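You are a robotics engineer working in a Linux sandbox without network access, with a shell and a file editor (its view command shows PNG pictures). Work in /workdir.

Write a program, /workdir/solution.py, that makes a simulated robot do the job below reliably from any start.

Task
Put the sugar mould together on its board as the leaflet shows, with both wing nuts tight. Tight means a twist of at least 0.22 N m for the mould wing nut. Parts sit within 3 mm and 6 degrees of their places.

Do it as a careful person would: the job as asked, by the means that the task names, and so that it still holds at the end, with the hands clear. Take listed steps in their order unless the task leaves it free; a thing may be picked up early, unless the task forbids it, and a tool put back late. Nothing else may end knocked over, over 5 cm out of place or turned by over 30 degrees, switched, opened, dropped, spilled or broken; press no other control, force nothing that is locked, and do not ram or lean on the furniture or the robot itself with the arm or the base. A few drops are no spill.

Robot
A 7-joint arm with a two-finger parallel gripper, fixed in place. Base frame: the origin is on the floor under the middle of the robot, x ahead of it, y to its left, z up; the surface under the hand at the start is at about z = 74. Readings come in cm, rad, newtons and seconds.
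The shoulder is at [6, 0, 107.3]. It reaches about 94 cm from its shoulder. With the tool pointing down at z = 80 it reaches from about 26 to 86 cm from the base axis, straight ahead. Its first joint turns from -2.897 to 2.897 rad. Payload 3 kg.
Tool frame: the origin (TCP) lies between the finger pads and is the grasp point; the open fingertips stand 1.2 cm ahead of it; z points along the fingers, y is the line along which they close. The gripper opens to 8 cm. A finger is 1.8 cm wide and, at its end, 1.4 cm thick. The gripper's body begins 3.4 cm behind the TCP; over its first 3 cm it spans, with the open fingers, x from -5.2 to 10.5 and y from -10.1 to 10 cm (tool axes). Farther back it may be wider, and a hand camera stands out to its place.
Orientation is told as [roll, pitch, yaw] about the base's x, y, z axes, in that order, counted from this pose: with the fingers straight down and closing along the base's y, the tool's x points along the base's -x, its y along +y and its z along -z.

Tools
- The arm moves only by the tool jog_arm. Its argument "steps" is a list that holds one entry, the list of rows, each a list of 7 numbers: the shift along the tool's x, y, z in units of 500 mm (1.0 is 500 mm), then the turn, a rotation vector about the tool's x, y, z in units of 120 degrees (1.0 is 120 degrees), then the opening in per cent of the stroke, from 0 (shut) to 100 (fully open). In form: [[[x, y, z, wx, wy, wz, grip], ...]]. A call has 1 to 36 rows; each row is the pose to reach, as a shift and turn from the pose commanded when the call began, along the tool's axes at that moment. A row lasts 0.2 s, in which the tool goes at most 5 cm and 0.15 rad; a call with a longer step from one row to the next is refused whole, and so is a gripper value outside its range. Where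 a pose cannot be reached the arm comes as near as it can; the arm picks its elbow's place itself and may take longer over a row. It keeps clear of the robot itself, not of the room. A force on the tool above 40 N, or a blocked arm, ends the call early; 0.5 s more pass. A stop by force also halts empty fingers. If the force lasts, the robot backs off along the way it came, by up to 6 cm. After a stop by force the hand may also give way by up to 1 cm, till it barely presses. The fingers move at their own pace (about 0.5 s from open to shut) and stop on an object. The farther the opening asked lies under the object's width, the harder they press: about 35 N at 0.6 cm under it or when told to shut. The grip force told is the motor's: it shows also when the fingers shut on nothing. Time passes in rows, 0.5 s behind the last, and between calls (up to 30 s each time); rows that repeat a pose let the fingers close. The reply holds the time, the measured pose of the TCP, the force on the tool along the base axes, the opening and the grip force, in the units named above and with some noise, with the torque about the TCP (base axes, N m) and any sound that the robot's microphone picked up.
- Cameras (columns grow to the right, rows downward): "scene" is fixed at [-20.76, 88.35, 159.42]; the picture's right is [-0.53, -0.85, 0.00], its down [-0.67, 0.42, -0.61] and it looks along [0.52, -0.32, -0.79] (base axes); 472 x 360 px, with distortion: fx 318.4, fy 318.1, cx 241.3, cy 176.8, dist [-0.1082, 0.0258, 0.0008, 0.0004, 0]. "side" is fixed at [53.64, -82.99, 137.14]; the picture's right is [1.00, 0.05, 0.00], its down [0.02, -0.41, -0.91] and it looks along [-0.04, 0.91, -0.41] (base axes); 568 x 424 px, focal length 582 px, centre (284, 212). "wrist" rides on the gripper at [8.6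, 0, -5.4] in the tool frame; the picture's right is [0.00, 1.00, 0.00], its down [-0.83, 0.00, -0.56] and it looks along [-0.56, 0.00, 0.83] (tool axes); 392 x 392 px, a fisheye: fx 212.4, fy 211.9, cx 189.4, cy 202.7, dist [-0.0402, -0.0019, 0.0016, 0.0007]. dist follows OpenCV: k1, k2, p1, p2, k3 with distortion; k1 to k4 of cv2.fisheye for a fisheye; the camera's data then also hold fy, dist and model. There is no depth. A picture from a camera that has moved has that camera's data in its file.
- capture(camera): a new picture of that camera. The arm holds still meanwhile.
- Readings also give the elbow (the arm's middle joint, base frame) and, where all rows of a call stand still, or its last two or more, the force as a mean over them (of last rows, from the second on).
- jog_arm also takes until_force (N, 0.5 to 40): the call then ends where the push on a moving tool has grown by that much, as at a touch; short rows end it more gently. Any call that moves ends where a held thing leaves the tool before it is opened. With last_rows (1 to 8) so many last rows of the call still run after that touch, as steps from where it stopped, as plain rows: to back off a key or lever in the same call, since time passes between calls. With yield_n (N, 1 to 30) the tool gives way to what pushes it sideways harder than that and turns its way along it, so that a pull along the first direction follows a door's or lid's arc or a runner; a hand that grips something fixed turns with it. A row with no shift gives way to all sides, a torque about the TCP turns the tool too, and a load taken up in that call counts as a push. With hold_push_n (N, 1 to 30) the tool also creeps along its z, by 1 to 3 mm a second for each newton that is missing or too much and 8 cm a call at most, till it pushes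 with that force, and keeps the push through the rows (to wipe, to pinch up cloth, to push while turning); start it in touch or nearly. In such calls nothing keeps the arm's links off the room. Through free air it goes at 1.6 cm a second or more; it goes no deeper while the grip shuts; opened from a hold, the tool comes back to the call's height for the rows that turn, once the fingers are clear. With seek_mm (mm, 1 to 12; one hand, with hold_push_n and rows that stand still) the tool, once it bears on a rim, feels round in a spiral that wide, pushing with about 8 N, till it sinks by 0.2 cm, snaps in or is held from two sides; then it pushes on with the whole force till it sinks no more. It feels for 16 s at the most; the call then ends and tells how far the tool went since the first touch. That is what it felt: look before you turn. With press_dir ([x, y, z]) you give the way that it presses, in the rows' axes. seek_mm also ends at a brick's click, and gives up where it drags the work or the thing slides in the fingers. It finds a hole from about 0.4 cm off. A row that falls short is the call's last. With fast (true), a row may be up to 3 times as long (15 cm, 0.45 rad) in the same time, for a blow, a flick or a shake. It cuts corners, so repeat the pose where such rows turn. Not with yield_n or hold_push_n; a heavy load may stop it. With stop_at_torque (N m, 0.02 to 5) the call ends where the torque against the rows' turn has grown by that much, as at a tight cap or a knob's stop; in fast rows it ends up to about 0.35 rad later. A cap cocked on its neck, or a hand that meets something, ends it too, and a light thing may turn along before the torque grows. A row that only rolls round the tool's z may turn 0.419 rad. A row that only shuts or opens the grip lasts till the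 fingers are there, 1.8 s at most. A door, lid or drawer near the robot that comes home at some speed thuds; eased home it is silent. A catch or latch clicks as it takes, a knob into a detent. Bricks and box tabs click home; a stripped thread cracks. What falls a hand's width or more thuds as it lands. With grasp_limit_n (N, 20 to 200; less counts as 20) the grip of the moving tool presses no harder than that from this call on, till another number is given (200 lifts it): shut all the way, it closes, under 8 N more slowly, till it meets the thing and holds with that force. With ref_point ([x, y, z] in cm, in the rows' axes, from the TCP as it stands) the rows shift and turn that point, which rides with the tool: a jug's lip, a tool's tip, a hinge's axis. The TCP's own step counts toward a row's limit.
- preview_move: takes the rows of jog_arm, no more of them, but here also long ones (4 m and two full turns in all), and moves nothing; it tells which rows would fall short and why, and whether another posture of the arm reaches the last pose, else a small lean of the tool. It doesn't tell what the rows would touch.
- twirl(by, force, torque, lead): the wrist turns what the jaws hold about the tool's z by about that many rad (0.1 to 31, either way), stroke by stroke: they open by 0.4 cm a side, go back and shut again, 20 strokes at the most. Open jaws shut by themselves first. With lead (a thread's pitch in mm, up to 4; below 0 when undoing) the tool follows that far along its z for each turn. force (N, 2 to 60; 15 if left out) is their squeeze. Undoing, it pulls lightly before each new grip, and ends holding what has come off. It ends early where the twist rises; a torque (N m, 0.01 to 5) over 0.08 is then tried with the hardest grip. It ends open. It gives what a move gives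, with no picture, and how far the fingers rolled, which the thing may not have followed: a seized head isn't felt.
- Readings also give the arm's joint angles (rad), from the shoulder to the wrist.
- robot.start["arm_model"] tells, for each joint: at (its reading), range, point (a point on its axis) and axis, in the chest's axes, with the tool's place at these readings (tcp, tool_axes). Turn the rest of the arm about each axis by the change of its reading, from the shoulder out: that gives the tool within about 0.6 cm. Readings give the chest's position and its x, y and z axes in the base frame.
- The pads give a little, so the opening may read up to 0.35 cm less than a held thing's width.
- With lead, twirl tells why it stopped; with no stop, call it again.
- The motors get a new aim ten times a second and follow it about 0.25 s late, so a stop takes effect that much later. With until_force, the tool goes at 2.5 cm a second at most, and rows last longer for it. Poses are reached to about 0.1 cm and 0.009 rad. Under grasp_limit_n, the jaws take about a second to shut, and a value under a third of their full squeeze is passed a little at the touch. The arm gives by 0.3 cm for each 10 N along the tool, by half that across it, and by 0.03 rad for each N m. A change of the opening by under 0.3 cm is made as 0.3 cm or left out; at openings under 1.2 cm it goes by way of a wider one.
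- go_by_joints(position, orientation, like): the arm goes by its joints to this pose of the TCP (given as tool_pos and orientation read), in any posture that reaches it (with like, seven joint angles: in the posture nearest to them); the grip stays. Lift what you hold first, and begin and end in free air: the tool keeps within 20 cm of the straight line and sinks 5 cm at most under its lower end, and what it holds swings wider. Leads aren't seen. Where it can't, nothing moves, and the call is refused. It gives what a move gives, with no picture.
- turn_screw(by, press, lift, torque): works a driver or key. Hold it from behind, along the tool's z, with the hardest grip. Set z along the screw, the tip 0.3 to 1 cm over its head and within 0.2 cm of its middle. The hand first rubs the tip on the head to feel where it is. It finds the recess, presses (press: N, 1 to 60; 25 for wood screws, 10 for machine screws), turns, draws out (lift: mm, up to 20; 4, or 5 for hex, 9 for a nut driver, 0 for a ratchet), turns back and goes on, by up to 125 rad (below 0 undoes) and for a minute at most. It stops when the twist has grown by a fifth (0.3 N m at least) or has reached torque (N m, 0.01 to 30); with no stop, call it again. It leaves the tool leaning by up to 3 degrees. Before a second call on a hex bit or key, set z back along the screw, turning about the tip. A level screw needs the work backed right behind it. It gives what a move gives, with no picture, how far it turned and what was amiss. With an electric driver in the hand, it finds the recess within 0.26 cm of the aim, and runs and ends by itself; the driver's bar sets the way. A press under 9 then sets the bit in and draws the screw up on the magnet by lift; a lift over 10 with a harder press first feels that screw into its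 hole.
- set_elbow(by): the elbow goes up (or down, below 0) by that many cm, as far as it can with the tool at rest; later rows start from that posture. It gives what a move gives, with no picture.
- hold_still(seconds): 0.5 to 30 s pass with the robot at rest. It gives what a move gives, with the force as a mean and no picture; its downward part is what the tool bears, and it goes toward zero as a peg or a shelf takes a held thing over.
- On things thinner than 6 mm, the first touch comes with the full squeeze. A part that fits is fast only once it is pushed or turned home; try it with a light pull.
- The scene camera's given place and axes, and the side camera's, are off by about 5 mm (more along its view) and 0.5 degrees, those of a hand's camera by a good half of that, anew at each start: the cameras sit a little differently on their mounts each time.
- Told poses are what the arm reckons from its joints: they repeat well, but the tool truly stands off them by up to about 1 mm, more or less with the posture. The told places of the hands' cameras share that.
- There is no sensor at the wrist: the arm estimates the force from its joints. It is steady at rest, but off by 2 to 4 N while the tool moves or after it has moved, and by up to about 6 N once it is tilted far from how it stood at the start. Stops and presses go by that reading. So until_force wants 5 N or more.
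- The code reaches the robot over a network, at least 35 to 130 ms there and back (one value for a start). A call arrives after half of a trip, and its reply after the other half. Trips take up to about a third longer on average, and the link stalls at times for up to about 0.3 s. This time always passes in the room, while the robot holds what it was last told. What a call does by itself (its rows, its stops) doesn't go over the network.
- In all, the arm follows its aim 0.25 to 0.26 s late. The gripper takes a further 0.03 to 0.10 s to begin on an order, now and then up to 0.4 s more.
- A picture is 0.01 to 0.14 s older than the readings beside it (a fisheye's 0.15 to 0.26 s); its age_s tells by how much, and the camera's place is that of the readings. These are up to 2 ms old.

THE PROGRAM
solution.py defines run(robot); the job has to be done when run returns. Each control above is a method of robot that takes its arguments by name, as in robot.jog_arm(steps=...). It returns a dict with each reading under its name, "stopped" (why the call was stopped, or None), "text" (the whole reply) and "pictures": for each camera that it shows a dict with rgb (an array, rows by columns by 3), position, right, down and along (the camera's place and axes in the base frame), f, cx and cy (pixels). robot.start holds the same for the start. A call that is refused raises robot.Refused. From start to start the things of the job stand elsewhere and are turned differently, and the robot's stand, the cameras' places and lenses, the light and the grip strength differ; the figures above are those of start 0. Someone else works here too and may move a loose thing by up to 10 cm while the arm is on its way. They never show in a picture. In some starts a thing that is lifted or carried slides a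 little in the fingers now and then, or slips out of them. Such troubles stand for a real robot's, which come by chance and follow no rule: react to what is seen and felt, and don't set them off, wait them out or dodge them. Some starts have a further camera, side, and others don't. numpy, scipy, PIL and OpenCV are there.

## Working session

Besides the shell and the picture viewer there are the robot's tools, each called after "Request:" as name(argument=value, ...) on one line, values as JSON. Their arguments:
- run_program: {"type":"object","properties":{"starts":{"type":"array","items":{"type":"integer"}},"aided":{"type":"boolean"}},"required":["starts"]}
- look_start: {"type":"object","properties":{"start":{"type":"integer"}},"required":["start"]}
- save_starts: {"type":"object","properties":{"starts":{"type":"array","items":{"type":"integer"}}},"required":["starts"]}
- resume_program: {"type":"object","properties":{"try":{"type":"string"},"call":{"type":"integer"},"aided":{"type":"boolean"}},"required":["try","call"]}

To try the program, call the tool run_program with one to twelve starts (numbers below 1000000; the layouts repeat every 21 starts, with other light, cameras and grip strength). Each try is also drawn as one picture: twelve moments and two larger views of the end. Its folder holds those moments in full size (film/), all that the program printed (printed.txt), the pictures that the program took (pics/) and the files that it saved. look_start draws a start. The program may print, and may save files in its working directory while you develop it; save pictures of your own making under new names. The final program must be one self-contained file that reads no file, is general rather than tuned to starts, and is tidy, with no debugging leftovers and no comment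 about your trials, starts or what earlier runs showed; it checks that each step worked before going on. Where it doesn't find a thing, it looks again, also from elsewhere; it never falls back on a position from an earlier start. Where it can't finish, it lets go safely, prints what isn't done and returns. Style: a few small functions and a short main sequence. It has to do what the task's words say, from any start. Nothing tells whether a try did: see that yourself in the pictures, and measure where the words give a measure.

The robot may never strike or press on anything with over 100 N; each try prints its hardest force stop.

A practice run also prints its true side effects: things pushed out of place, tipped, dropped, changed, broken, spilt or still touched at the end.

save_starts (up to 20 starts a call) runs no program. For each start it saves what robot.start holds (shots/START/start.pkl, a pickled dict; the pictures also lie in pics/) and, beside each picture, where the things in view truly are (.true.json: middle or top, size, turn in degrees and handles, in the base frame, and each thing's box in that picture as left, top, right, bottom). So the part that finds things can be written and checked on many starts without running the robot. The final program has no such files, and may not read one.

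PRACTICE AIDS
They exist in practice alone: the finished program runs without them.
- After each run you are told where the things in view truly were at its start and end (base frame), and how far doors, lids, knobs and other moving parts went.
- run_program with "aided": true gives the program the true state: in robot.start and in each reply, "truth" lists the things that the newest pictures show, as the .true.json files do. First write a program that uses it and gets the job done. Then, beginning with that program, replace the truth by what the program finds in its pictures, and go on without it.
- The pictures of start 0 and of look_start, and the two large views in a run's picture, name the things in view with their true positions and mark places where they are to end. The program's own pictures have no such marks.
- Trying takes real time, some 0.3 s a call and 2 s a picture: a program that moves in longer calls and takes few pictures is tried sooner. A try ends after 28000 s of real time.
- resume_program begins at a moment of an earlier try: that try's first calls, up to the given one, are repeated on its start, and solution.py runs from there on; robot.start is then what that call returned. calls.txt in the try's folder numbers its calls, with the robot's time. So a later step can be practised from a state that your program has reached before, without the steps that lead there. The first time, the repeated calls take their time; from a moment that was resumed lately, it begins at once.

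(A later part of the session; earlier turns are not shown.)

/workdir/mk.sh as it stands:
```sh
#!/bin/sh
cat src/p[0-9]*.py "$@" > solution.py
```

```bash
cd /workdir; cat src/p6_bench.py src/p7_job.py
```

```text
# ---------------------------------------------------------------- what is known of the table

def off_board(chart):
    return (abs(chart.x) > 17.5) | (abs(chart.y) > 11)


class Bench:
    def __init__(self, board):
        self.board = board
        self.seated = []                    # parts in the mould, in the board's frame
        self.loose = []                     # parts on the table
        self.others = np.empty((0, 3))      # points on the leaflet, the racks and the peg stand
        self.spots = np.empty((0, 3))       # points on the bare table, away from its edges
        self.surveys = 0

    def mould(self):
        return functools.reduce(lambda shape, p: shape.joined(p.kind.shape, p.pose), self.seated, BOARD)

    def obstacles(self, but=None):
        mould = np.vstack([BOARD.cloud, STUDS.cloud] + [p.cloud for p in self.seated])
        return np.vstack([apply(self.board, mould), self.others, ROBOT_FOOT] + [p.cloud for p in self.loose if p is not but])

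    def free_spots(self, count):
        """Some spots, apart from each other, with room around them and in easy reach."""
        gaps = cKDTree(self.obstacles()[:, :2]).query(self.spots[:, :2])[0]
        merit, spots = gaps.clip(0, 11) - 0.2 * abs(norm(self.spots[:, :2] - SHOULDER[:2], axis=1) - 55), []
        for _ in range(count):
            spots.append(self.spots[merit.argmax()])
            merit[norm(self.spots - spots[-1], axis=1) < 12] -= 100
        return spots

    def places_at(self, spot, part, rests):
        """The poses in which the part has room to rest at this spot."""
        shape, obstacles, table = part.kind.shape, self.obstacles(part), cKDTree(self.spots[:, :2])
        poses = [flat(*spot[:2], bearing(spot) + n * PI / 4, self.board[2, 3]) @ shape.resting(rest)
                 for rest in rests for n in range(8)]
        return [T for T in poses if table.query(apply(T, shape.corners)[:, :2])[0].max() < 2.5
                and shape.distance(apply(inv(T), obstacles)).min() > 2]

    def places(self, part):
        """Sets of poses in which the part can be laid down anew.

        A nut goes on a clamp bar: on the table it would roll till one wing tip is out of reach. A wooden part that has
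        fallen over is stood on its end.
        """
        kind, bars = part.kind, [self.board @ p.pose for p in self.seated if p.kind is BARS]
        if kind is NUTS and bars:
            rests = [NUT.resting(roll @ turn("z", PI * (part.pose[2, 1] < 0))) for roll in ROLLS[1:]]
            yield [bar @ flat(x, 0, yaw, BAR.high[2]) @ rest
                   for bar, x, yaw, rest in itertools.product(bars, both(4.9), both(PI / 2), rests)]
            return
        level = turn("z", -np.arctan2(part.pose[1, 2], part.pose[0, 2])) @ part.pose
        rests = [level] if kind.round else [turn("y", a) for a in both(PI / 2)] if top_side(part) else [shift()]
        for spot in self.free_spots(4):
            yield self.places_at(spot, part, rests)

    def claim(self, kind, seat):
        """Takes a loose part that lies in this seat already off the list. Gives it, in the board's frame, or None."""
        for part in self.loose:
            off = inv(self.board @ seat) @ part.pose
            along = 1 if kind.round else abs(off[0, 0]) if kind.turns == 2 else off[0, 0]
            if part.kind is kind and norm(off[:2, 3]) < 0.3 and off[2, 3] < kind.stops[-1] + 0.3 and min(along, off[2, 2]) > 0.99:
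                self.loose.remove(part)
                return Part(kind, seat @ flat(0, 0, heading_of(off), off[2, 3]) if kind is NUTS else seat)

    def missing(self, kind):
        return len(kind.seats) - sum(p.kind is kind for p in self.seated)

    def sightings(self, chart, kind, fallen):
        """Where loose parts of this kind may be: (credit, pose, askew). Fallen ones may lie any way up, and on things."""
        count, in_rack, table = self.missing(kind), 0.2 * (kind in (SLATS, COMBS)), chart.free & off_board(chart)
        for score, T in sight_parts(chart, table, kind, kind.rests[0], in_rack, count + 2):
            yield 0.25 + score / 2, T, False
        yield from [(0.5, p.pose, False) for p in self.loose if p.kind is kind and p.pose[2, 3] > TABLE + 5]
        if fallen:
            alike = np.vstack([p.cloud for p in self.seated if p.kind.colour == kind.colour] + [np.full(3, 999)])
            free = chart.free & (cKDTree(alike[:, :2]).query(np.dstack([chart.x, chart.y]), distance_upper_bound=1)[0] > 0.7)
            for rest, level in itertools.product(kind.rests, (0, 1.2, DECK, 5.2, 6.6)[:3 + 2 * bool(self.seated)]):
                for score, T in sight_parts(chart, free if level >= DECK else table, kind, rest, level, count + 1):
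                    yield 0.15 * (level == 0) + score / 2, T, level > 0
            yield from [(0.2, self.board @ raised(kind.seats[-count], h), False) for h in {0, kind.stops[-1]}]

    def candidates(self, chart, kind, lost):
        """The sightings that a fit bears out, as (merit, part). A lost part has likely not turned much."""
        fallen = bool(lost) and lost.kind is kind
        for credit, T, askew in self.sightings(chart, kind, fallen):
            T, share = pin_down(kind, T, chart.views, [(self.mould(), self.board)] * fallen, askew)
            if share > 0.3 and hue(Part(kind, T), near(chart.views, T)) > 0.3:
                yield share + credit - (0.01 * norm(gap(lost.pose, T)[3:]) if fallen else 0), Part(kind, T)

    def take_stock(self, views, lost=None):
        """Finds the loose parts and whatever else stands on the table. lost is a part, as last seen, that may have fallen."""
        chart = Chart(views, self.board, (-66, 66), (-23, 40))
        leaflet = find_leaflet(chart)
        on_leaflet = apply(inv(leaflet), chart.cells(0))
        chart.free = (abs(on_leaflet[..., 0]) > 22) | (on_leaflet[..., 1] < -1)
        found = [c for kind in KINDS if self.missing(kind) for c in self.candidates(chart, kind, lost)]
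        fixed, self.loose = [Part(p.kind, self.board @ p.pose) for p in self.seated], []
        for _, part in sorted(found, key=lambda c: -c[0]):
            if sum(p.kind is part.kind for p in self.loose) < self.missing(part.kind):
                self.loose += [part] * (not any(part.overlaps(p) for p in fixed + self.loose))
        pale = chart.paint(["pale", "deck"], 1.4) * chart.free * off_board(chart) * (chart.y > -20)
        racks = chart.cells(1.4)[::3, ::3][ndimage.binary_opening(pale > 0.5, iterations=2)[::3, ::3]]
        stand = chart.match(pale, PEG_STAND, shift(), 1)[0][1]
        bare = ndimage.binary_closing(chart.paint(["table"], 0)[::5, ::5] > 0.5, iterations=3)
        self.spots = chart.cells(0)[::5, ::5][ndimage.binary_erosion(bare, iterations=4)]
        self.others = np.vstack([apply(leaflet, LEAFLET.cloud), racks, apply(stand, PEG_STAND.cloud)])


# ---------------------------------------------------------------- getting about

class Mishap(Exception):
    """A step did not work out."""


def lifted(T, height):
    """The pose T, raised to this height and so far drawn into reach."""
    out, rise = T[:2, 3] - SHOULDER[:2], max(0, height - T[2, 3])
    return shift(*unit(out) * np.clip(np.clip(norm(out), 36, 72) - norm(out), -rise / 2, rise / 2), rise) @ T


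def clearance(arm, postures, obstacles):
    """How far the hand and its load keep from things in these postures."""
    tools, points, _ = arm.joints.forward(postures)
    opening, load = round(max(arm.opening, arm.grip), 1), arm.held
    space = min(min(room(T, opening, obstacles, wrist, TABLE + 3)) for T, wrist in zip(tools, points[:, 5]))
    for T in tools @ load.pose if load else []:
        close = obstacles[norm(obstacles - T[:3, 3], axis=1) < 20]
        space = min(space, load.kind.shape.distance(apply(inv(T), close)).min(initial=9),
                    apply(T, load.kind.shape.corners)[:, 2].min() - TABLE - 3)
    return space


def travel(arm, goal, obstacles=np.empty((0, 3))):
    """Brings the tool to the goal: up, across by the joints, and down, by the lowest way that is clear."""
    ways = []
    for height in TABLE + np.array([12, 16, 21, 27, 34, 42, 50]):
        start, end = lifted(arm.tool, height), lifted(goal, height)
        (first,), margin_first = arm.joints.inverse([start], [arm.q])
        (last,), margin_last = arm.joints.inverse([end])
        postures = np.linspace(first, last, int((abs(last - first) * (3, 3, 3, 2, 1, 1, 1)).max() / 0.12) + 2)
        space = min(clearance(arm, postures, obstacles), 2.5) - 10 * (min(margin_first, margin_last) < 0)
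        ways.append((space, start, postures, end))
        if space == 2.5:
            break
    _, start, postures, end = max(ways, key=lambda w: w[0])
    if not (arm.move(start) and arm.swing(postures, end) and arm.move(goal, goal)):
        raise Mishap("the arm was stopped on its way")


def camera_at(place, heading, pitch):
    """The tool pose that puts the wrist camera at this place, drawn into easy reach."""
    out = place[:2] - SHOULDER[:2]
    spot = SHOULDER[:2] + unit(out) * np.clip(norm(out), 30, 70)
    return flat(*spot, heading, place[2]) @ turn("y", -pitch) @ FINGERS_DOWN @ shift(-8.6, 0, 5.4)


# ---------------------------------------------------------------- looking round

def sight_board(views, rejected):
    """The likeliest place of the board in the views, with its y axis pointing away from the robot."""
    chart = Chart(views, flat(*SHOULDER[:2]), (-81, 81), (-81, 81), 0.6)
    wood = chart.paint(["deck", "pale", "brown"], DECK) - chart.paint(["table"], DECK)
    for _, T in chart.match(wood, BOARD, shift(), 8, rim=3):
        if 30 < norm(T[:2, 3] - SHOULDER[:2]) < 75 and all(norm(T[:3, 3] - U[:3, 3]) > 8 for U in rejected):
            return T if T[:2, 1] @ (T[:2, 3] - SHOULDER[:2]) > 0 else T @ turn("z", PI)
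    raise Mishap("the board was not found")


def find_board(arm):
    """Finds the board and, from pictures taken all round it, how the wrist camera truly sits on the hand."""
    pictures, rejected = arm.robot.start["pictures"], []
    overviews = [View(pictures["scene"]), View(pictures["wrist"], arm.opening)]
    for _ in range(5):
        board = sight_board(overviews, rejected)
        travel(arm, camera_at(board[:3, 3] + (0, 0, 40), bearing(board[:3, 3]), -0.35))
        overviews.append(arm.look())
        board = sight_board(overviews, rejected)
        board, share = fit(BOARD, board, overviews[-1:], (1, 1, 0.5, 0.01, 0.01, 0.05), (2, 1, 0.5, 0.2), ground=["table"])
        if share < 0.45:
            rejected.append(board)
            continue
        views = []
        for x, heading, pitch in ((0, -1.57, 0), (9, 0, 0), (0, 0, 0.55), (-9, 0, 0), (0, 1.57, 0), (0, 3, 0), (0, 3, 0.45)):
            spot = apply(board, (x, 0, 18))
            travel(arm, flat(*spot[:2], bearing(spot) + heading, spot[2]) @ turn("y", pitch) @ FINGERS_DOWN)
            views.append(arm.look())
        board = flat(*board[:2, 3], heading_of(board))
        board, share = fit(BOARD, board, views, (1, 1, 0.1, 0.002, 0.002, 0.05), (2, 1, 0.5, 0.3, 0.15, 0.06, 0.06),
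                           ground=["table"], mount_spread=(0.3, 0.3, 0.3, 0.01, 0.01, 0.01))
        if share > 0.8:
            arm.mount = views[0].mount
            return board
    raise Mishap("the board was not found")


def follow_board(bench, views):
    """Finds the board again if it has been shifted."""
    for guess in (lambda: bench.board, lambda: sight_board(views, [])):
        T = flat(*guess()[:2, 3], heading_of(guess()), bench.board[2, 3])
        T, share = fit(bench.mould(), T, near(views, T), (1, 1, 0, 0, 0, 0.05), (1.0, 0.5, 0.2, 0.08), ground=["table"])
        if share > 0.45:
            bench.board = T if norm(gap(bench.board, T) * (1, 1, 1, 0, 0, 15)) > 0.2 else bench.board
            return


def survey(arm, bench, lost=None):
    """Looks the whole table over from above, each time from other places, and from close by where a part was lost."""
    aside, views = (0, 7, -7)[bench.surveys % 3], []
    stations = [(x + aside, 18, 34, 0) for x in range(-46, 47, 23)] + [(x + aside, -10, 31, -0.26) for x in range(46, -47, -23)]
    if lost:
        x, y, _ = apply(inv(bench.board), lost.pose[:3, 3])
        stations = [(x + dx, min(y + dy, 12), 24, -0.15) for dx, dy in ((-8, -5), (0, 3), (8, -5))] + stations
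    lowest = max([p.cloud[:, 2].max() for p in bench.loose], default=TABLE) - TABLE + 14
    arm.grip, bench.surveys = 8.0, bench.surveys + 1
    for x, y, z, pitch in stations:
        place = apply(bench.board, (x, y, max(z, lowest)))
        travel(arm, camera_at(place, heading_of(bench.board) + PI / 2, pitch), bench.obstacles())
        views.append(arm.look())
    follow_board(bench, views)
    bench.take_stock(views, lost)
    trace("stock", bench, lost)
```

```bash
cd /workdir; cat src/p8_act.py src/p9_main.py src/dev.py src/xr.py; cat sm.py
```

```text
# ---------------------------------------------------------------- handling parts

GRIPPED = (0.06, 0.04, 0.02, 0.006, 0.002, 0.006)       # how far a part may lie off the pose that the grip gave it
POSTURE = (0.15, 0.15, 0.06, 0.002, 0.002, 0.005)       # how far the mould may seem to shift with the arm's posture


def lower(arm, *poses, force=9):
    """Comes down through the poses, the last bit very gently. False if something was in the way."""
    *_, before, end = arm.tool, *poses
    way = gap(end, before)
    nearly = end @ nudge(way * min(1, 0.5 / (norm(way[:3]) + 1e-6)))
    return arm.follow(line([arm.tool, *poses[:-1], nearly], 0.4) + line([nearly, end], 0.13) + [end], until_force=force)


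def rolled(T, angle):
    """The pose of a lying nut after it has rolled on by this angle."""
    foot = T[:3, 3] - (0, 0, 0.8)
    return nudge(np.r_[foot, angle * T[:3, 2]]) @ shift(*-foot) @ T


def approach(arm, bench, part, grip):
    """Waits over the part and looks at it from close by. False if it lies so differently that the grip won't do."""
    kind, arm.grip = part.kind, grip.opening
    travel(arm, part.pose @ grip.wait, bench.obstacles())
    view, others = arm.look(), [(p.kind.shape, p.pose) for p in bench.loose if p is not part]
    guesses = [rolled(part.pose, n * PI / 10) for n in (0, -1, 1)] if kind is NUTS else [part.pose]
    reaches = (0.8, 0.4, 0.15, 0.06) if part.pose[2, 3] < TABLE + 5 else (0.3, 0.15, 0.06)
    fits = [fit(kind.shape, T, [view], kind.slack, reaches, others, GROUND, True) for T in guesses]
    T, share = max(fits, key=lambda f: f[1] + 0.08 * (f is fits[0]))
    moved, part.pose = gap(part.pose, T), T
    if share < 0.45 or norm(moved[:3]) > 1.2:
        raise Mishap("the %s is no longer where it was" % kind.name)
    return norm(moved[:3]) < 0.6 and norm(moved[3:]) < 0.15


def take(arm, bench, part, grip):
    """Comes down on the part, grips and lifts it."""
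    kind, tool = part.kind, part.pose @ grip.come
    if not lower(arm, part.pose @ grip.wait @ nudge(0.2 * gap(grip.wait, grip.come)), tool):
        if norm((arm.tool - tool)[:3, 3]) > 0.3:
            raise Mishap("the fingers met something beside the %s" % kind.name)
        arm.move(raised(arm.tool, 0.15))
    arm.set_grip(0)
    if abs(arm.opening + 0.1 - grip.width) > 0.45:
        raise Mishap("the fingers missed the %s" % kind.name)
    view = arm.look()
    hold = grip.hold @ nudge(gap(tool, arm.tool) * (1, 0, 1, 0, 1, 0))
    T, _ = fit(kind.shape, arm.tool @ inv(hold), [view], kind.slide if kind.round else GRIPPED, (0.2, 0.1, 0.05))
    bench.loose.remove(part)
    arm.held, arm.origin = Part(kind, inv(arm.tool) @ T), T
    if not arm.move(raised(arm.tool, HOVER), step=1.0):
        raise Mishap("the %s did not come up" % kind.name)


def check_hold(arm):
    """Looks how the part lies in the fingers, for it may have slid. Gives the view."""
    view, held = arm.look(), arm.held
    kind, T = held.kind, view.tool @ held.pose
    if arm.opening < 0.3:
        raise Mishap("the %s slipped out of the fingers" % kind.name)
    slid, slid_share = T, 0.0
    for scatter in np.r_[np.zeros((1, 6)), np.random.default_rng(0).normal(0, 1.5, (10 * kind.round, 6))]:
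        if slid_share < 0.55:
            tried = fit(kind.shape, T @ nudge(scatter * kind.slide), [view], kind.slide, (0.5, 0.3, 0.3, 0.15, 0.06, 0.04))
            slid, slid_share = max((slid, slid_share), tried, key=lambda f: f[1])
    firm, share = fit(kind.shape, T, [view], GRIPPED, (0.2, 0.1, 0.05))
    held.pose = inv(view.tool) @ (slid if kind.round or slid_share > share + 0.12 else firm)
    return view


def locate_mould(view, bench, part):
    """Where this view has the board; the part (base frame) may hide some of it."""
    board, share = fit(bench.mould(), bench.board, [view], POSTURE, (0.3, 0.15, 0.06, 0.04), [(part.kind.shape, part.pose)])
    if share < 0.35:
        raise Mishap("the board is no longer where it was")
    return board


def feel_in(arm, width=3):
    """Presses lightly and feels round till the held part sinks."""
    down = arm.tool[:3, :3].T @ (0, 0, -1)
    arm.follow([arm.tool] * 2, hold_push_n=8, seek_mm=width, press_dir=down.tolist())


def line_up(arm, bench, seat, height):
    """Brings the held part to this height over its seat (board's frame). Gives the seat as seen from there."""
    held = arm.held
    for _ in range(3):
        view = check_hold(arm)
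        seen = locate_mould(view, bench, Part(held.kind, arm.tool @ held.pose)) @ seat
        goal, foot = raised(seen, height) @ inv(held.pose), apply(held.pose, (0, 0, held.kind.shape.low[2]))
        if norm((apply(goal, foot) - apply(arm.tool, foot))[:2]) < 0.05 and norm(gap(goal, arm.tool)[3:]) < 0.012:
            break
        arm.settle(goal, foot)
    return seen


def set_in(arm, bench, seat):
    """Lowers the held part into its seat (board's frame), lining it up at each stop."""
    held, stops = arm.held, arm.held.kind.stops

    def above(stop):
        return (arm.tool @ held.pose - seen)[2, 3] - stop

    travel(arm, bench.board @ raised(seat, stops[0]) @ inv(held.pose), bench.obstacles())
    for stop, next_stop in zip(stops, stops[1:]):
        seen = line_up(arm, bench, seat, stop)
        lower(arm, raised(arm.tool, -above(next_stop) - 0.15 * (next_stop == stops[-1])))
        trace("down", above(next_stop), gap(raised(seen, next_stop), arm.tool @ held.pose))
        for felt in range(3):
            if above(next_stop) > (0.06 if held.kind is NUTS and not felt else 0.25):
                feel_in(arm)
                check_hold(arm)
                trace("felt", above(next_stop), gap(raised(seen, next_stop), arm.tool @ held.pose))
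        if above(next_stop) > 0.3:
            arm.move(raised(arm.tool, stops[0] - above(0)), step=0.5)
            raise Mishap("the %s would not go in" % held.kind.name)


def let_go(arm, opening):
    """Opens the fingers and draws them off, first the way they point."""
    arm.set_grip(opening)
    arm.held, off = None, arm.tool @ shift(z=-2.5)
    arm.move(off, raised(off, HOVER - 2.5), step=0.8)


def set_down(arm, bench, place, opening):
    """Lays the held part down at this pose."""
    held = arm.held
    travel(arm, raised(place, 2) @ inv(held.pose), bench.obstacles())
    check_hold(arm)
    arm.settle(raised(place, 1) @ inv(held.pose), held.pose[:3, 3])
    lower(arm, raised(arm.tool, -1.1), force=7)
    bench.loose.append(Part(held.kind, shift(*(arm.tool @ held.pose - place)[:2, 3]) @ place))
    let_go(arm, opening)


def slide(arm, part, touch, goal):
    """Presses the shut fingers on the part and slides it to the goal."""
    tool = part.pose @ touch.come
    lower(arm, raised(tool, 0.6), force=7) and arm.move(raised(tool, -1.0), step=0.13, until_force=7)
    pressing = raised(arm.tool, -0.25)
    arm.move(pressing, shift(*(goal - part.pose)[:3, 3]) @ pressing, step=0.4, until_force=22)
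    trace("slid", arm.reply["contact_force"], (arm.tool - tool)[:3, 3], (goal - part.pose)[:3, 3])
    arm.move(raised(arm.tool, HOVER), step=1.0)
    part.pose = goal


def press_home(arm, bench, top):
    """Pushes down on this point (board's frame) with the shut fingers."""
    top, arm.grip = apply(bench.board, top), 0.0
    tool = flat(*top[:2], bearing(top), top[2] + 1.2) @ FINGERS_DOWN
    travel(arm, raised(tool, 4.5), bench.obstacles())
    lower(arm, raised(tool, -0.25), force=25)
    arm.move(raised(tool, 4))


def inspect(view, bench, part, spread):
    """Finds a part in the mould. Gives the board's pose, the part's in the board's frame, and the share of edges seen."""
    board = locate_mould(view, bench, Part(part.kind, bench.board @ part.pose))
    T, share = fit(part.kind.shape, board @ part.pose, [view], spread, (0.3, 0.15, 0.06, 0.04), [(bench.mould(), board)])
    return board, inv(board) @ T, share


# ---------------------------------------------------------------- the wing nuts

FORK, FORK_OPEN = 2.2, 5.4      # openings that take the hub between the fingers, and that clear the wings
TAKE_UP = 0.73                  # how far the fork turns before it meets the wings
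TWIST = 0.45                    # N m, twice what counts as tight


def fork_at(board, nut):
    """The tool's pose with a finger on either side of the hub of a nut (board's frame)."""
    return board @ flat(*nut[:2, 3], heading_of(nut), nut[2, 3] + 1.65) @ FINGERS_DOWN


def stroke(arm):
    """Turns the nut on by its wings, as far as the wrist goes. True if it came tight on the way."""
    arm.set_grip(FORK)
    if arm.roll(arm.joints.high[6] - 0.5 - arm.q[6], 0.14, stop_at_torque=TWIST):
        return False
    for _ in range(3):
        arm.follow([arm.tool @ turn("z", 0.07)] * 5)
        trace("tight", arm.reply["finger_force"], arm.reply["moment"], arm.opening, arm.q[6])
        if arm.reply["finger_force"] > 8 and arm.reply["moment"][2] > TWIST:
            return True
    return False


def screw_down(arm, bench, nut):
    """Runs a nut down its stud and tightens it. The fingers push on its wings like a fork."""
    seat, arm.grip, tight = NUTS.seats[0][2, 3], FORK_OPEN, False
    forks = [fork_at(bench.board, nut.pose @ turn("z", a)) for a in (0, PI)]
    travel(arm, raised(forks[arm.joints.inverse(forks)[1].argmax()], 3), bench.obstacles())
    for _ in range(24):
        view = arm.look()
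        board, nut.pose, share = inspect(view, bench, nut, (0, 0, 0.2, 0, 0, 0.2))
        there = hue(Part(NUTS, board @ nut.pose), [view]) > 0.25
        trace("nut", nut.pose[2, 3] - seat, share)
        if tight or not there:
            break
        tool = fork_at(board, nut.pose)
        back = -(gap(tool, arm.tool)[5] % PI)
        arm.roll(back + PI * np.ceil((arm.joints.low[6] + 0.3 - arm.q[6] - back) / PI))
        arm.move(min(tool, tool @ turn("z", PI), key=lambda T: abs(gap(arm.tool, T)[5])), step=0.5)
        tight = stroke(arm)
        yaw = heading_of(inv(board) @ arm.tool) + TAKE_UP
        nut.pose = flat(*nut.pose[:2, 3], yaw, max(seat, nut.pose[2, 3] - 0.06))
        arm.set_grip(FORK_OPEN)
    let_go(arm, FORK_OPEN)
    if not (there and tight and nut.pose[2, 3] < seat + 0.2):
        raise Mishap("the wing nut does not come down tight")


# ---------------------------------------------------------------- the job

def fetch(arm, bench, kind, seat):
    """Gets a part into the fingers such that it can go to the seat. Gives the seat, turned to suit, and the grip."""
    for _ in range(10):
        part, grip, goal, direct = plan(arm.joints, bench, kind, seat)
        trace("plan", arm, bench, kind, grip, direct)
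        if not approach(arm, bench, part, grip):
            continue
        if not grip.width:
            slide(arm, part, grip, goal)
            survey(arm, bench, part)
            continue
        take(arm, bench, part, grip)
        if direct:
            return raised(inv(bench.board) @ goal, -kind.stops[-1]), grip
        set_down(arm, bench, goal, grip.opening)
    raise Mishap("the %s could not be taken the right way" % kind.name)


def install(arm, bench, kind, seat):
    """Puts one part in its seat and checks that it sits there."""
    part = fell_in = bench.claim(kind, seat)
    if not part:
        seat, grip = fetch(arm, bench, kind, seat)
        set_in(arm, bench, seat)
        let_go(arm, release(kind, grip.width))
        part = Part(kind, raised(seat, kind.stops[-1] * (kind is NUTS)))
    if kind is NUTS:
        screw_down(arm, bench, part)
    else:
        if kind is PEGS or fell_in:
            press_home(arm, bench, apply(seat, (4 * (kind is not PEGS), 0, kind.shape.high[2])))
        _, T, share = inspect(arm.look(), bench, part, (0.1, 0.1, 0.05, 0.01, 0.005, 0.01 * (kind is not PEGS)))
        trace("seat", gap(seat, T), share)
        if share < 0.45 or norm(gap(seat, T)[:3]) > 0.3:
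            raise Mishap("the %s does not sit in its place" % kind.name)
    bench.seated.append(part)


def free_hand(arm, bench):
    """Puts back what the fingers still hold, and draws them off."""
    opening = min(8.0, round(arm.opening + 1.0, 1))
    try:
        if arm.held and arm.opening > 0.3:
            return set_down(arm, bench, arm.origin, opening)
    except Mishap:
        lower(arm, raised(arm.tool, TABLE + 1.5 - arm.tool[2, 3]), force=7)
    let_go(arm, opening)


def assemble(arm, bench):
    """Fills the seats in the leaflet's order. After a mishap it looks the table over and tries again."""
    for kind in KINDS:
        for seat in kind.seats[-bench.missing(kind):] if bench.missing(kind) else []:
            for tries_left in range(7, -1, -1):
                try:
                    install(arm, bench, kind, seat)
                    break
                except Mishap as mishap:
                    trace("mishap", arm, mishap)
                    if not tries_left:
                        raise
                    lost = Part(kind, arm.tool @ arm.held.pose if arm.held else shift(*arm.tool[:3, 3]))
                    free_hand(arm, bench)
                    survey(arm, bench, lost)


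# ======== development hooks (not part of the final program)
import pickle, time, builtins
_out = open("log.txt", "w") if __name__ != "solution" else None
def print(*a): builtins.print(*a, file=_out, flush=True)
np.set_printoptions(precision=2, suppress=True, linewidth=200)
LOG = dict(pics=[], fits=[], calls=-1)
_look = Arm.look
def _dev_look(self):
    robot = self.robot
    class R:
        def capture(s, **k): s.r = robot.capture(**k); return s.r
    self.robot = r = R()
    try: v = _look(self)
    finally: self.robot = robot
    LOG['calls'] = LOG.get('calls', 0) + 1
    v.index = len(LOG["pics"]); truth = r.r.get("truth"); pic = r.r["pictures"]["wrist"]
    pic.update(tool=self.tool, width=self.opening, name="", mount=self.mount, truth=truth, t=self.reply["time_s"], q=self.q)
    LOG["pics"].append({k: x for k, x in pic.items() if k != "rgb"}); return v
Arm.look = _dev_look
import warnings; warnings.simplefilter("ignore")
def six(T): return np.r_[T[:3, 3], Rotation.from_matrix(T[:3, :3]).as_euler("xyz")]
def dump():
    pickle.dump(LOG["pics"], open("pics.pkl", "wb")); pickle.dump({k: v for k, v in LOG.items() if k != "pics"}, open("log.pkl", "wb"))
_fit = fit
SHAPES = dict(BOARD=BOARD, RAIL=RAIL, BLOCK=BLOCK, SLAT=SLAT, COMB=COMB, BAR=BAR, PEG=PEG, NUT=NUT, LEAFLET=LEAFLET)
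def fit(shape, T, views, *a, **k):
    U, share = _fit(shape, T, views, *a, **k)
    if len(views) == 1 and hasattr(views[0], "index"):
        name = ([n for n, s in SHAPES.items() if s is shape] + ["MOULD"])[0]
        LOG["fits"].append(dict(name=name, pic=views[0].index, T0=T, T=U, share=share, by=sys._getframe(1).f_code.co_name))
        g = gap(T, U); print("    #%d %s %s %.2f" % (views[0].index, sys._getframe(1).f_code.co_name, name, share), g[:3], np.round(g[3:] * 1000).astype(int))
    return U, share
import sys
_note = Arm.note
def _dev_note(self, reply):
    ok = _note(self, reply); LOG["calls"] = LOG.get("calls", 0) + 1
    extra = [l for l in reply["text"].split("\n") if ":" not in l or l.split(":")[0] not in ("time_s", "tool_pos", "orientation", "contact_force", "moment", "gripper_width", "finger_force", "joint angles", "elbow", "chest position", "chest axes", "joints allow a turn about the tool's z of")]
    extra = [l[:200] for l in extra if l.strip() and not l.startswith(('mean force', 'stopped in', 'stops so far', 'taken'))]
    if not ok or extra: print("    !! t=%.1f" % reply["time_s"], str(reply['stopped'])[:70], extra, reply["contact_force"], reply["gripper_width"])
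    return ok
Arm.note = _dev_note
def keep(arm, bench):
    ix = lambda L: [(KINDS.index(p.kind), p.pose) for p in L]
    LOG.setdefault("states", []).append(dict(t=arm.reply["time_s"], mount=arm.mount, bias=arm.bias, grip=arm.grip, board=bench.board, others=bench.others, spots=bench.spots, loose=ix(bench.loose), seated=ix(bench.seated))); dump()
def restore(robot, run):
    import glob
    states = [S for f in glob.glob("/workdir/runs/%s*/log.pkl" % run) for S in pickle.load(open(f, "rb")).get("states", [])]
    S = min(states, key=lambda S: abs(S["t"] - robot.start["time_s"])); assert abs(S["t"] - robot.start["time_s"]) < .5
    arm = Arm(robot)
    arm.mount, arm.bias, arm.grip = S["mount"], S["bias"], S["grip"]; arm.note(robot.start); LOG['calls'] = 0
    bench = Bench(S["board"]); bench.others, bench.spots = S["others"], S["spots"]
    bench.loose, bench.seated = ([Part(KINDS[k], T) for k, T in S[n]] for n in ("loose", "seated"))
    return arm, bench
def trace(what, *a):
    if what == "plan":
        arm, bench, kind, grip, direct = a; keep(arm, bench)
        print(kind.name, "cost %.1f" % grip.cost, "t", arm.reply["time_s"], "direct" if direct else "RELAY" if grip.width else "SLIDE", "w", grip.width, grip.opening, grip.hold[:3, 3], grip.hold[:3, 2], "call", LOG["calls"])
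    elif what == "mishap":
        arm, e = a; print("MISHAP", e, arm.reply["time_s"], arm.tool[:3, 3], arm.opening, "call", LOG["calls"]); arm.look()
    elif what == "stock":
        bench, lost = a
        for p in bench.loose:
            if lost and p.kind is lost.kind: print("    stock", p.kind.name, apply(inv(bench.board) @ p.pose, p.kind.shape.middle), "up", p.pose[2, :3])
    else: print("   ", what, *[x * (1, 1, 1, 1e3, 1e3, 1e3) if np.shape(x) == (6,) else "%.2f" % x if np.ndim(x) == 0 else x for x in a])


def run(robot):
    try:
        if robot.start["time_s"] > 1: arm, bench = restore(robot, RESUME)
        else: arm = Arm(robot); bench = Bench(find_board(arm)); survey(arm, bench)
        try: assemble(arm, bench)
        except Mishap as e: builtins.print("NOT DONE", e)
        keep(arm, bench)
    finally: dump()
RESUME = "017"
"sm.py RUN: trouble summary of the tries"
import sys,glob,re
for d in sorted(glob.glob('/workdir/runs/%s*'%sys.argv[1])):
    try: L=open(d+'/log.txt').read().split('\n')
    except: continue
    out=[]; cur=''; felt={}; slid=0
    for i,l in enumerate(L):
        l=re.sub(r'\s+',' ',l).replace('[ ','[').replace(' ]',']')
        if "None ['stops so far" in l: continue
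        l=re.sub(r"\['stops so far[^']*'\]",'',l)
        if ' cost ' in l:
            cur=l.split(' cost')[0].split()[-1]
            if 'RELAY' in l: felt['relay-'+cur]=felt.get('relay-'+cur,0)+1
        if l.startswith(' felt'): felt[cur]=felt.get(cur,0)+1
        m=re.match(r' seat .* ([\d.]+)$',l)
        if 'MISHAP' in l or 'SLIDE' in l or (' stock' in l and not re.search(r'up \[-?0\. -?0\. 1\. ?\]|0.99 0.1|0.99 -0.1',l)) or 'set False' in l or 'NOTE' in l or (m and float(m[1])<.55) or ('!!' in l and not re.search('changed by as much|it sank and|twist|torque grew|left the tool|None',l)): out.append('   %d %s: %s'%(i+1,cur,l[:170]))
    print(d.split('/')[-1],felt); print(*out[:14],sep='\n') if out else 0
    p=open(d+'/printed.txt').read().strip()
    if p: print('   PRINTED',p[-300:])
```

```bash
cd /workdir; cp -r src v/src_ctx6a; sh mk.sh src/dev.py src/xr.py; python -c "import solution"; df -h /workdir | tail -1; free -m
```

```text
/dev/vda        252G  3.3G   78G   5% /
               total        used        free      shared  buff/cache   available
Mem:            3984         366        3469          13         381        3618
Swap:              0           0           0
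```

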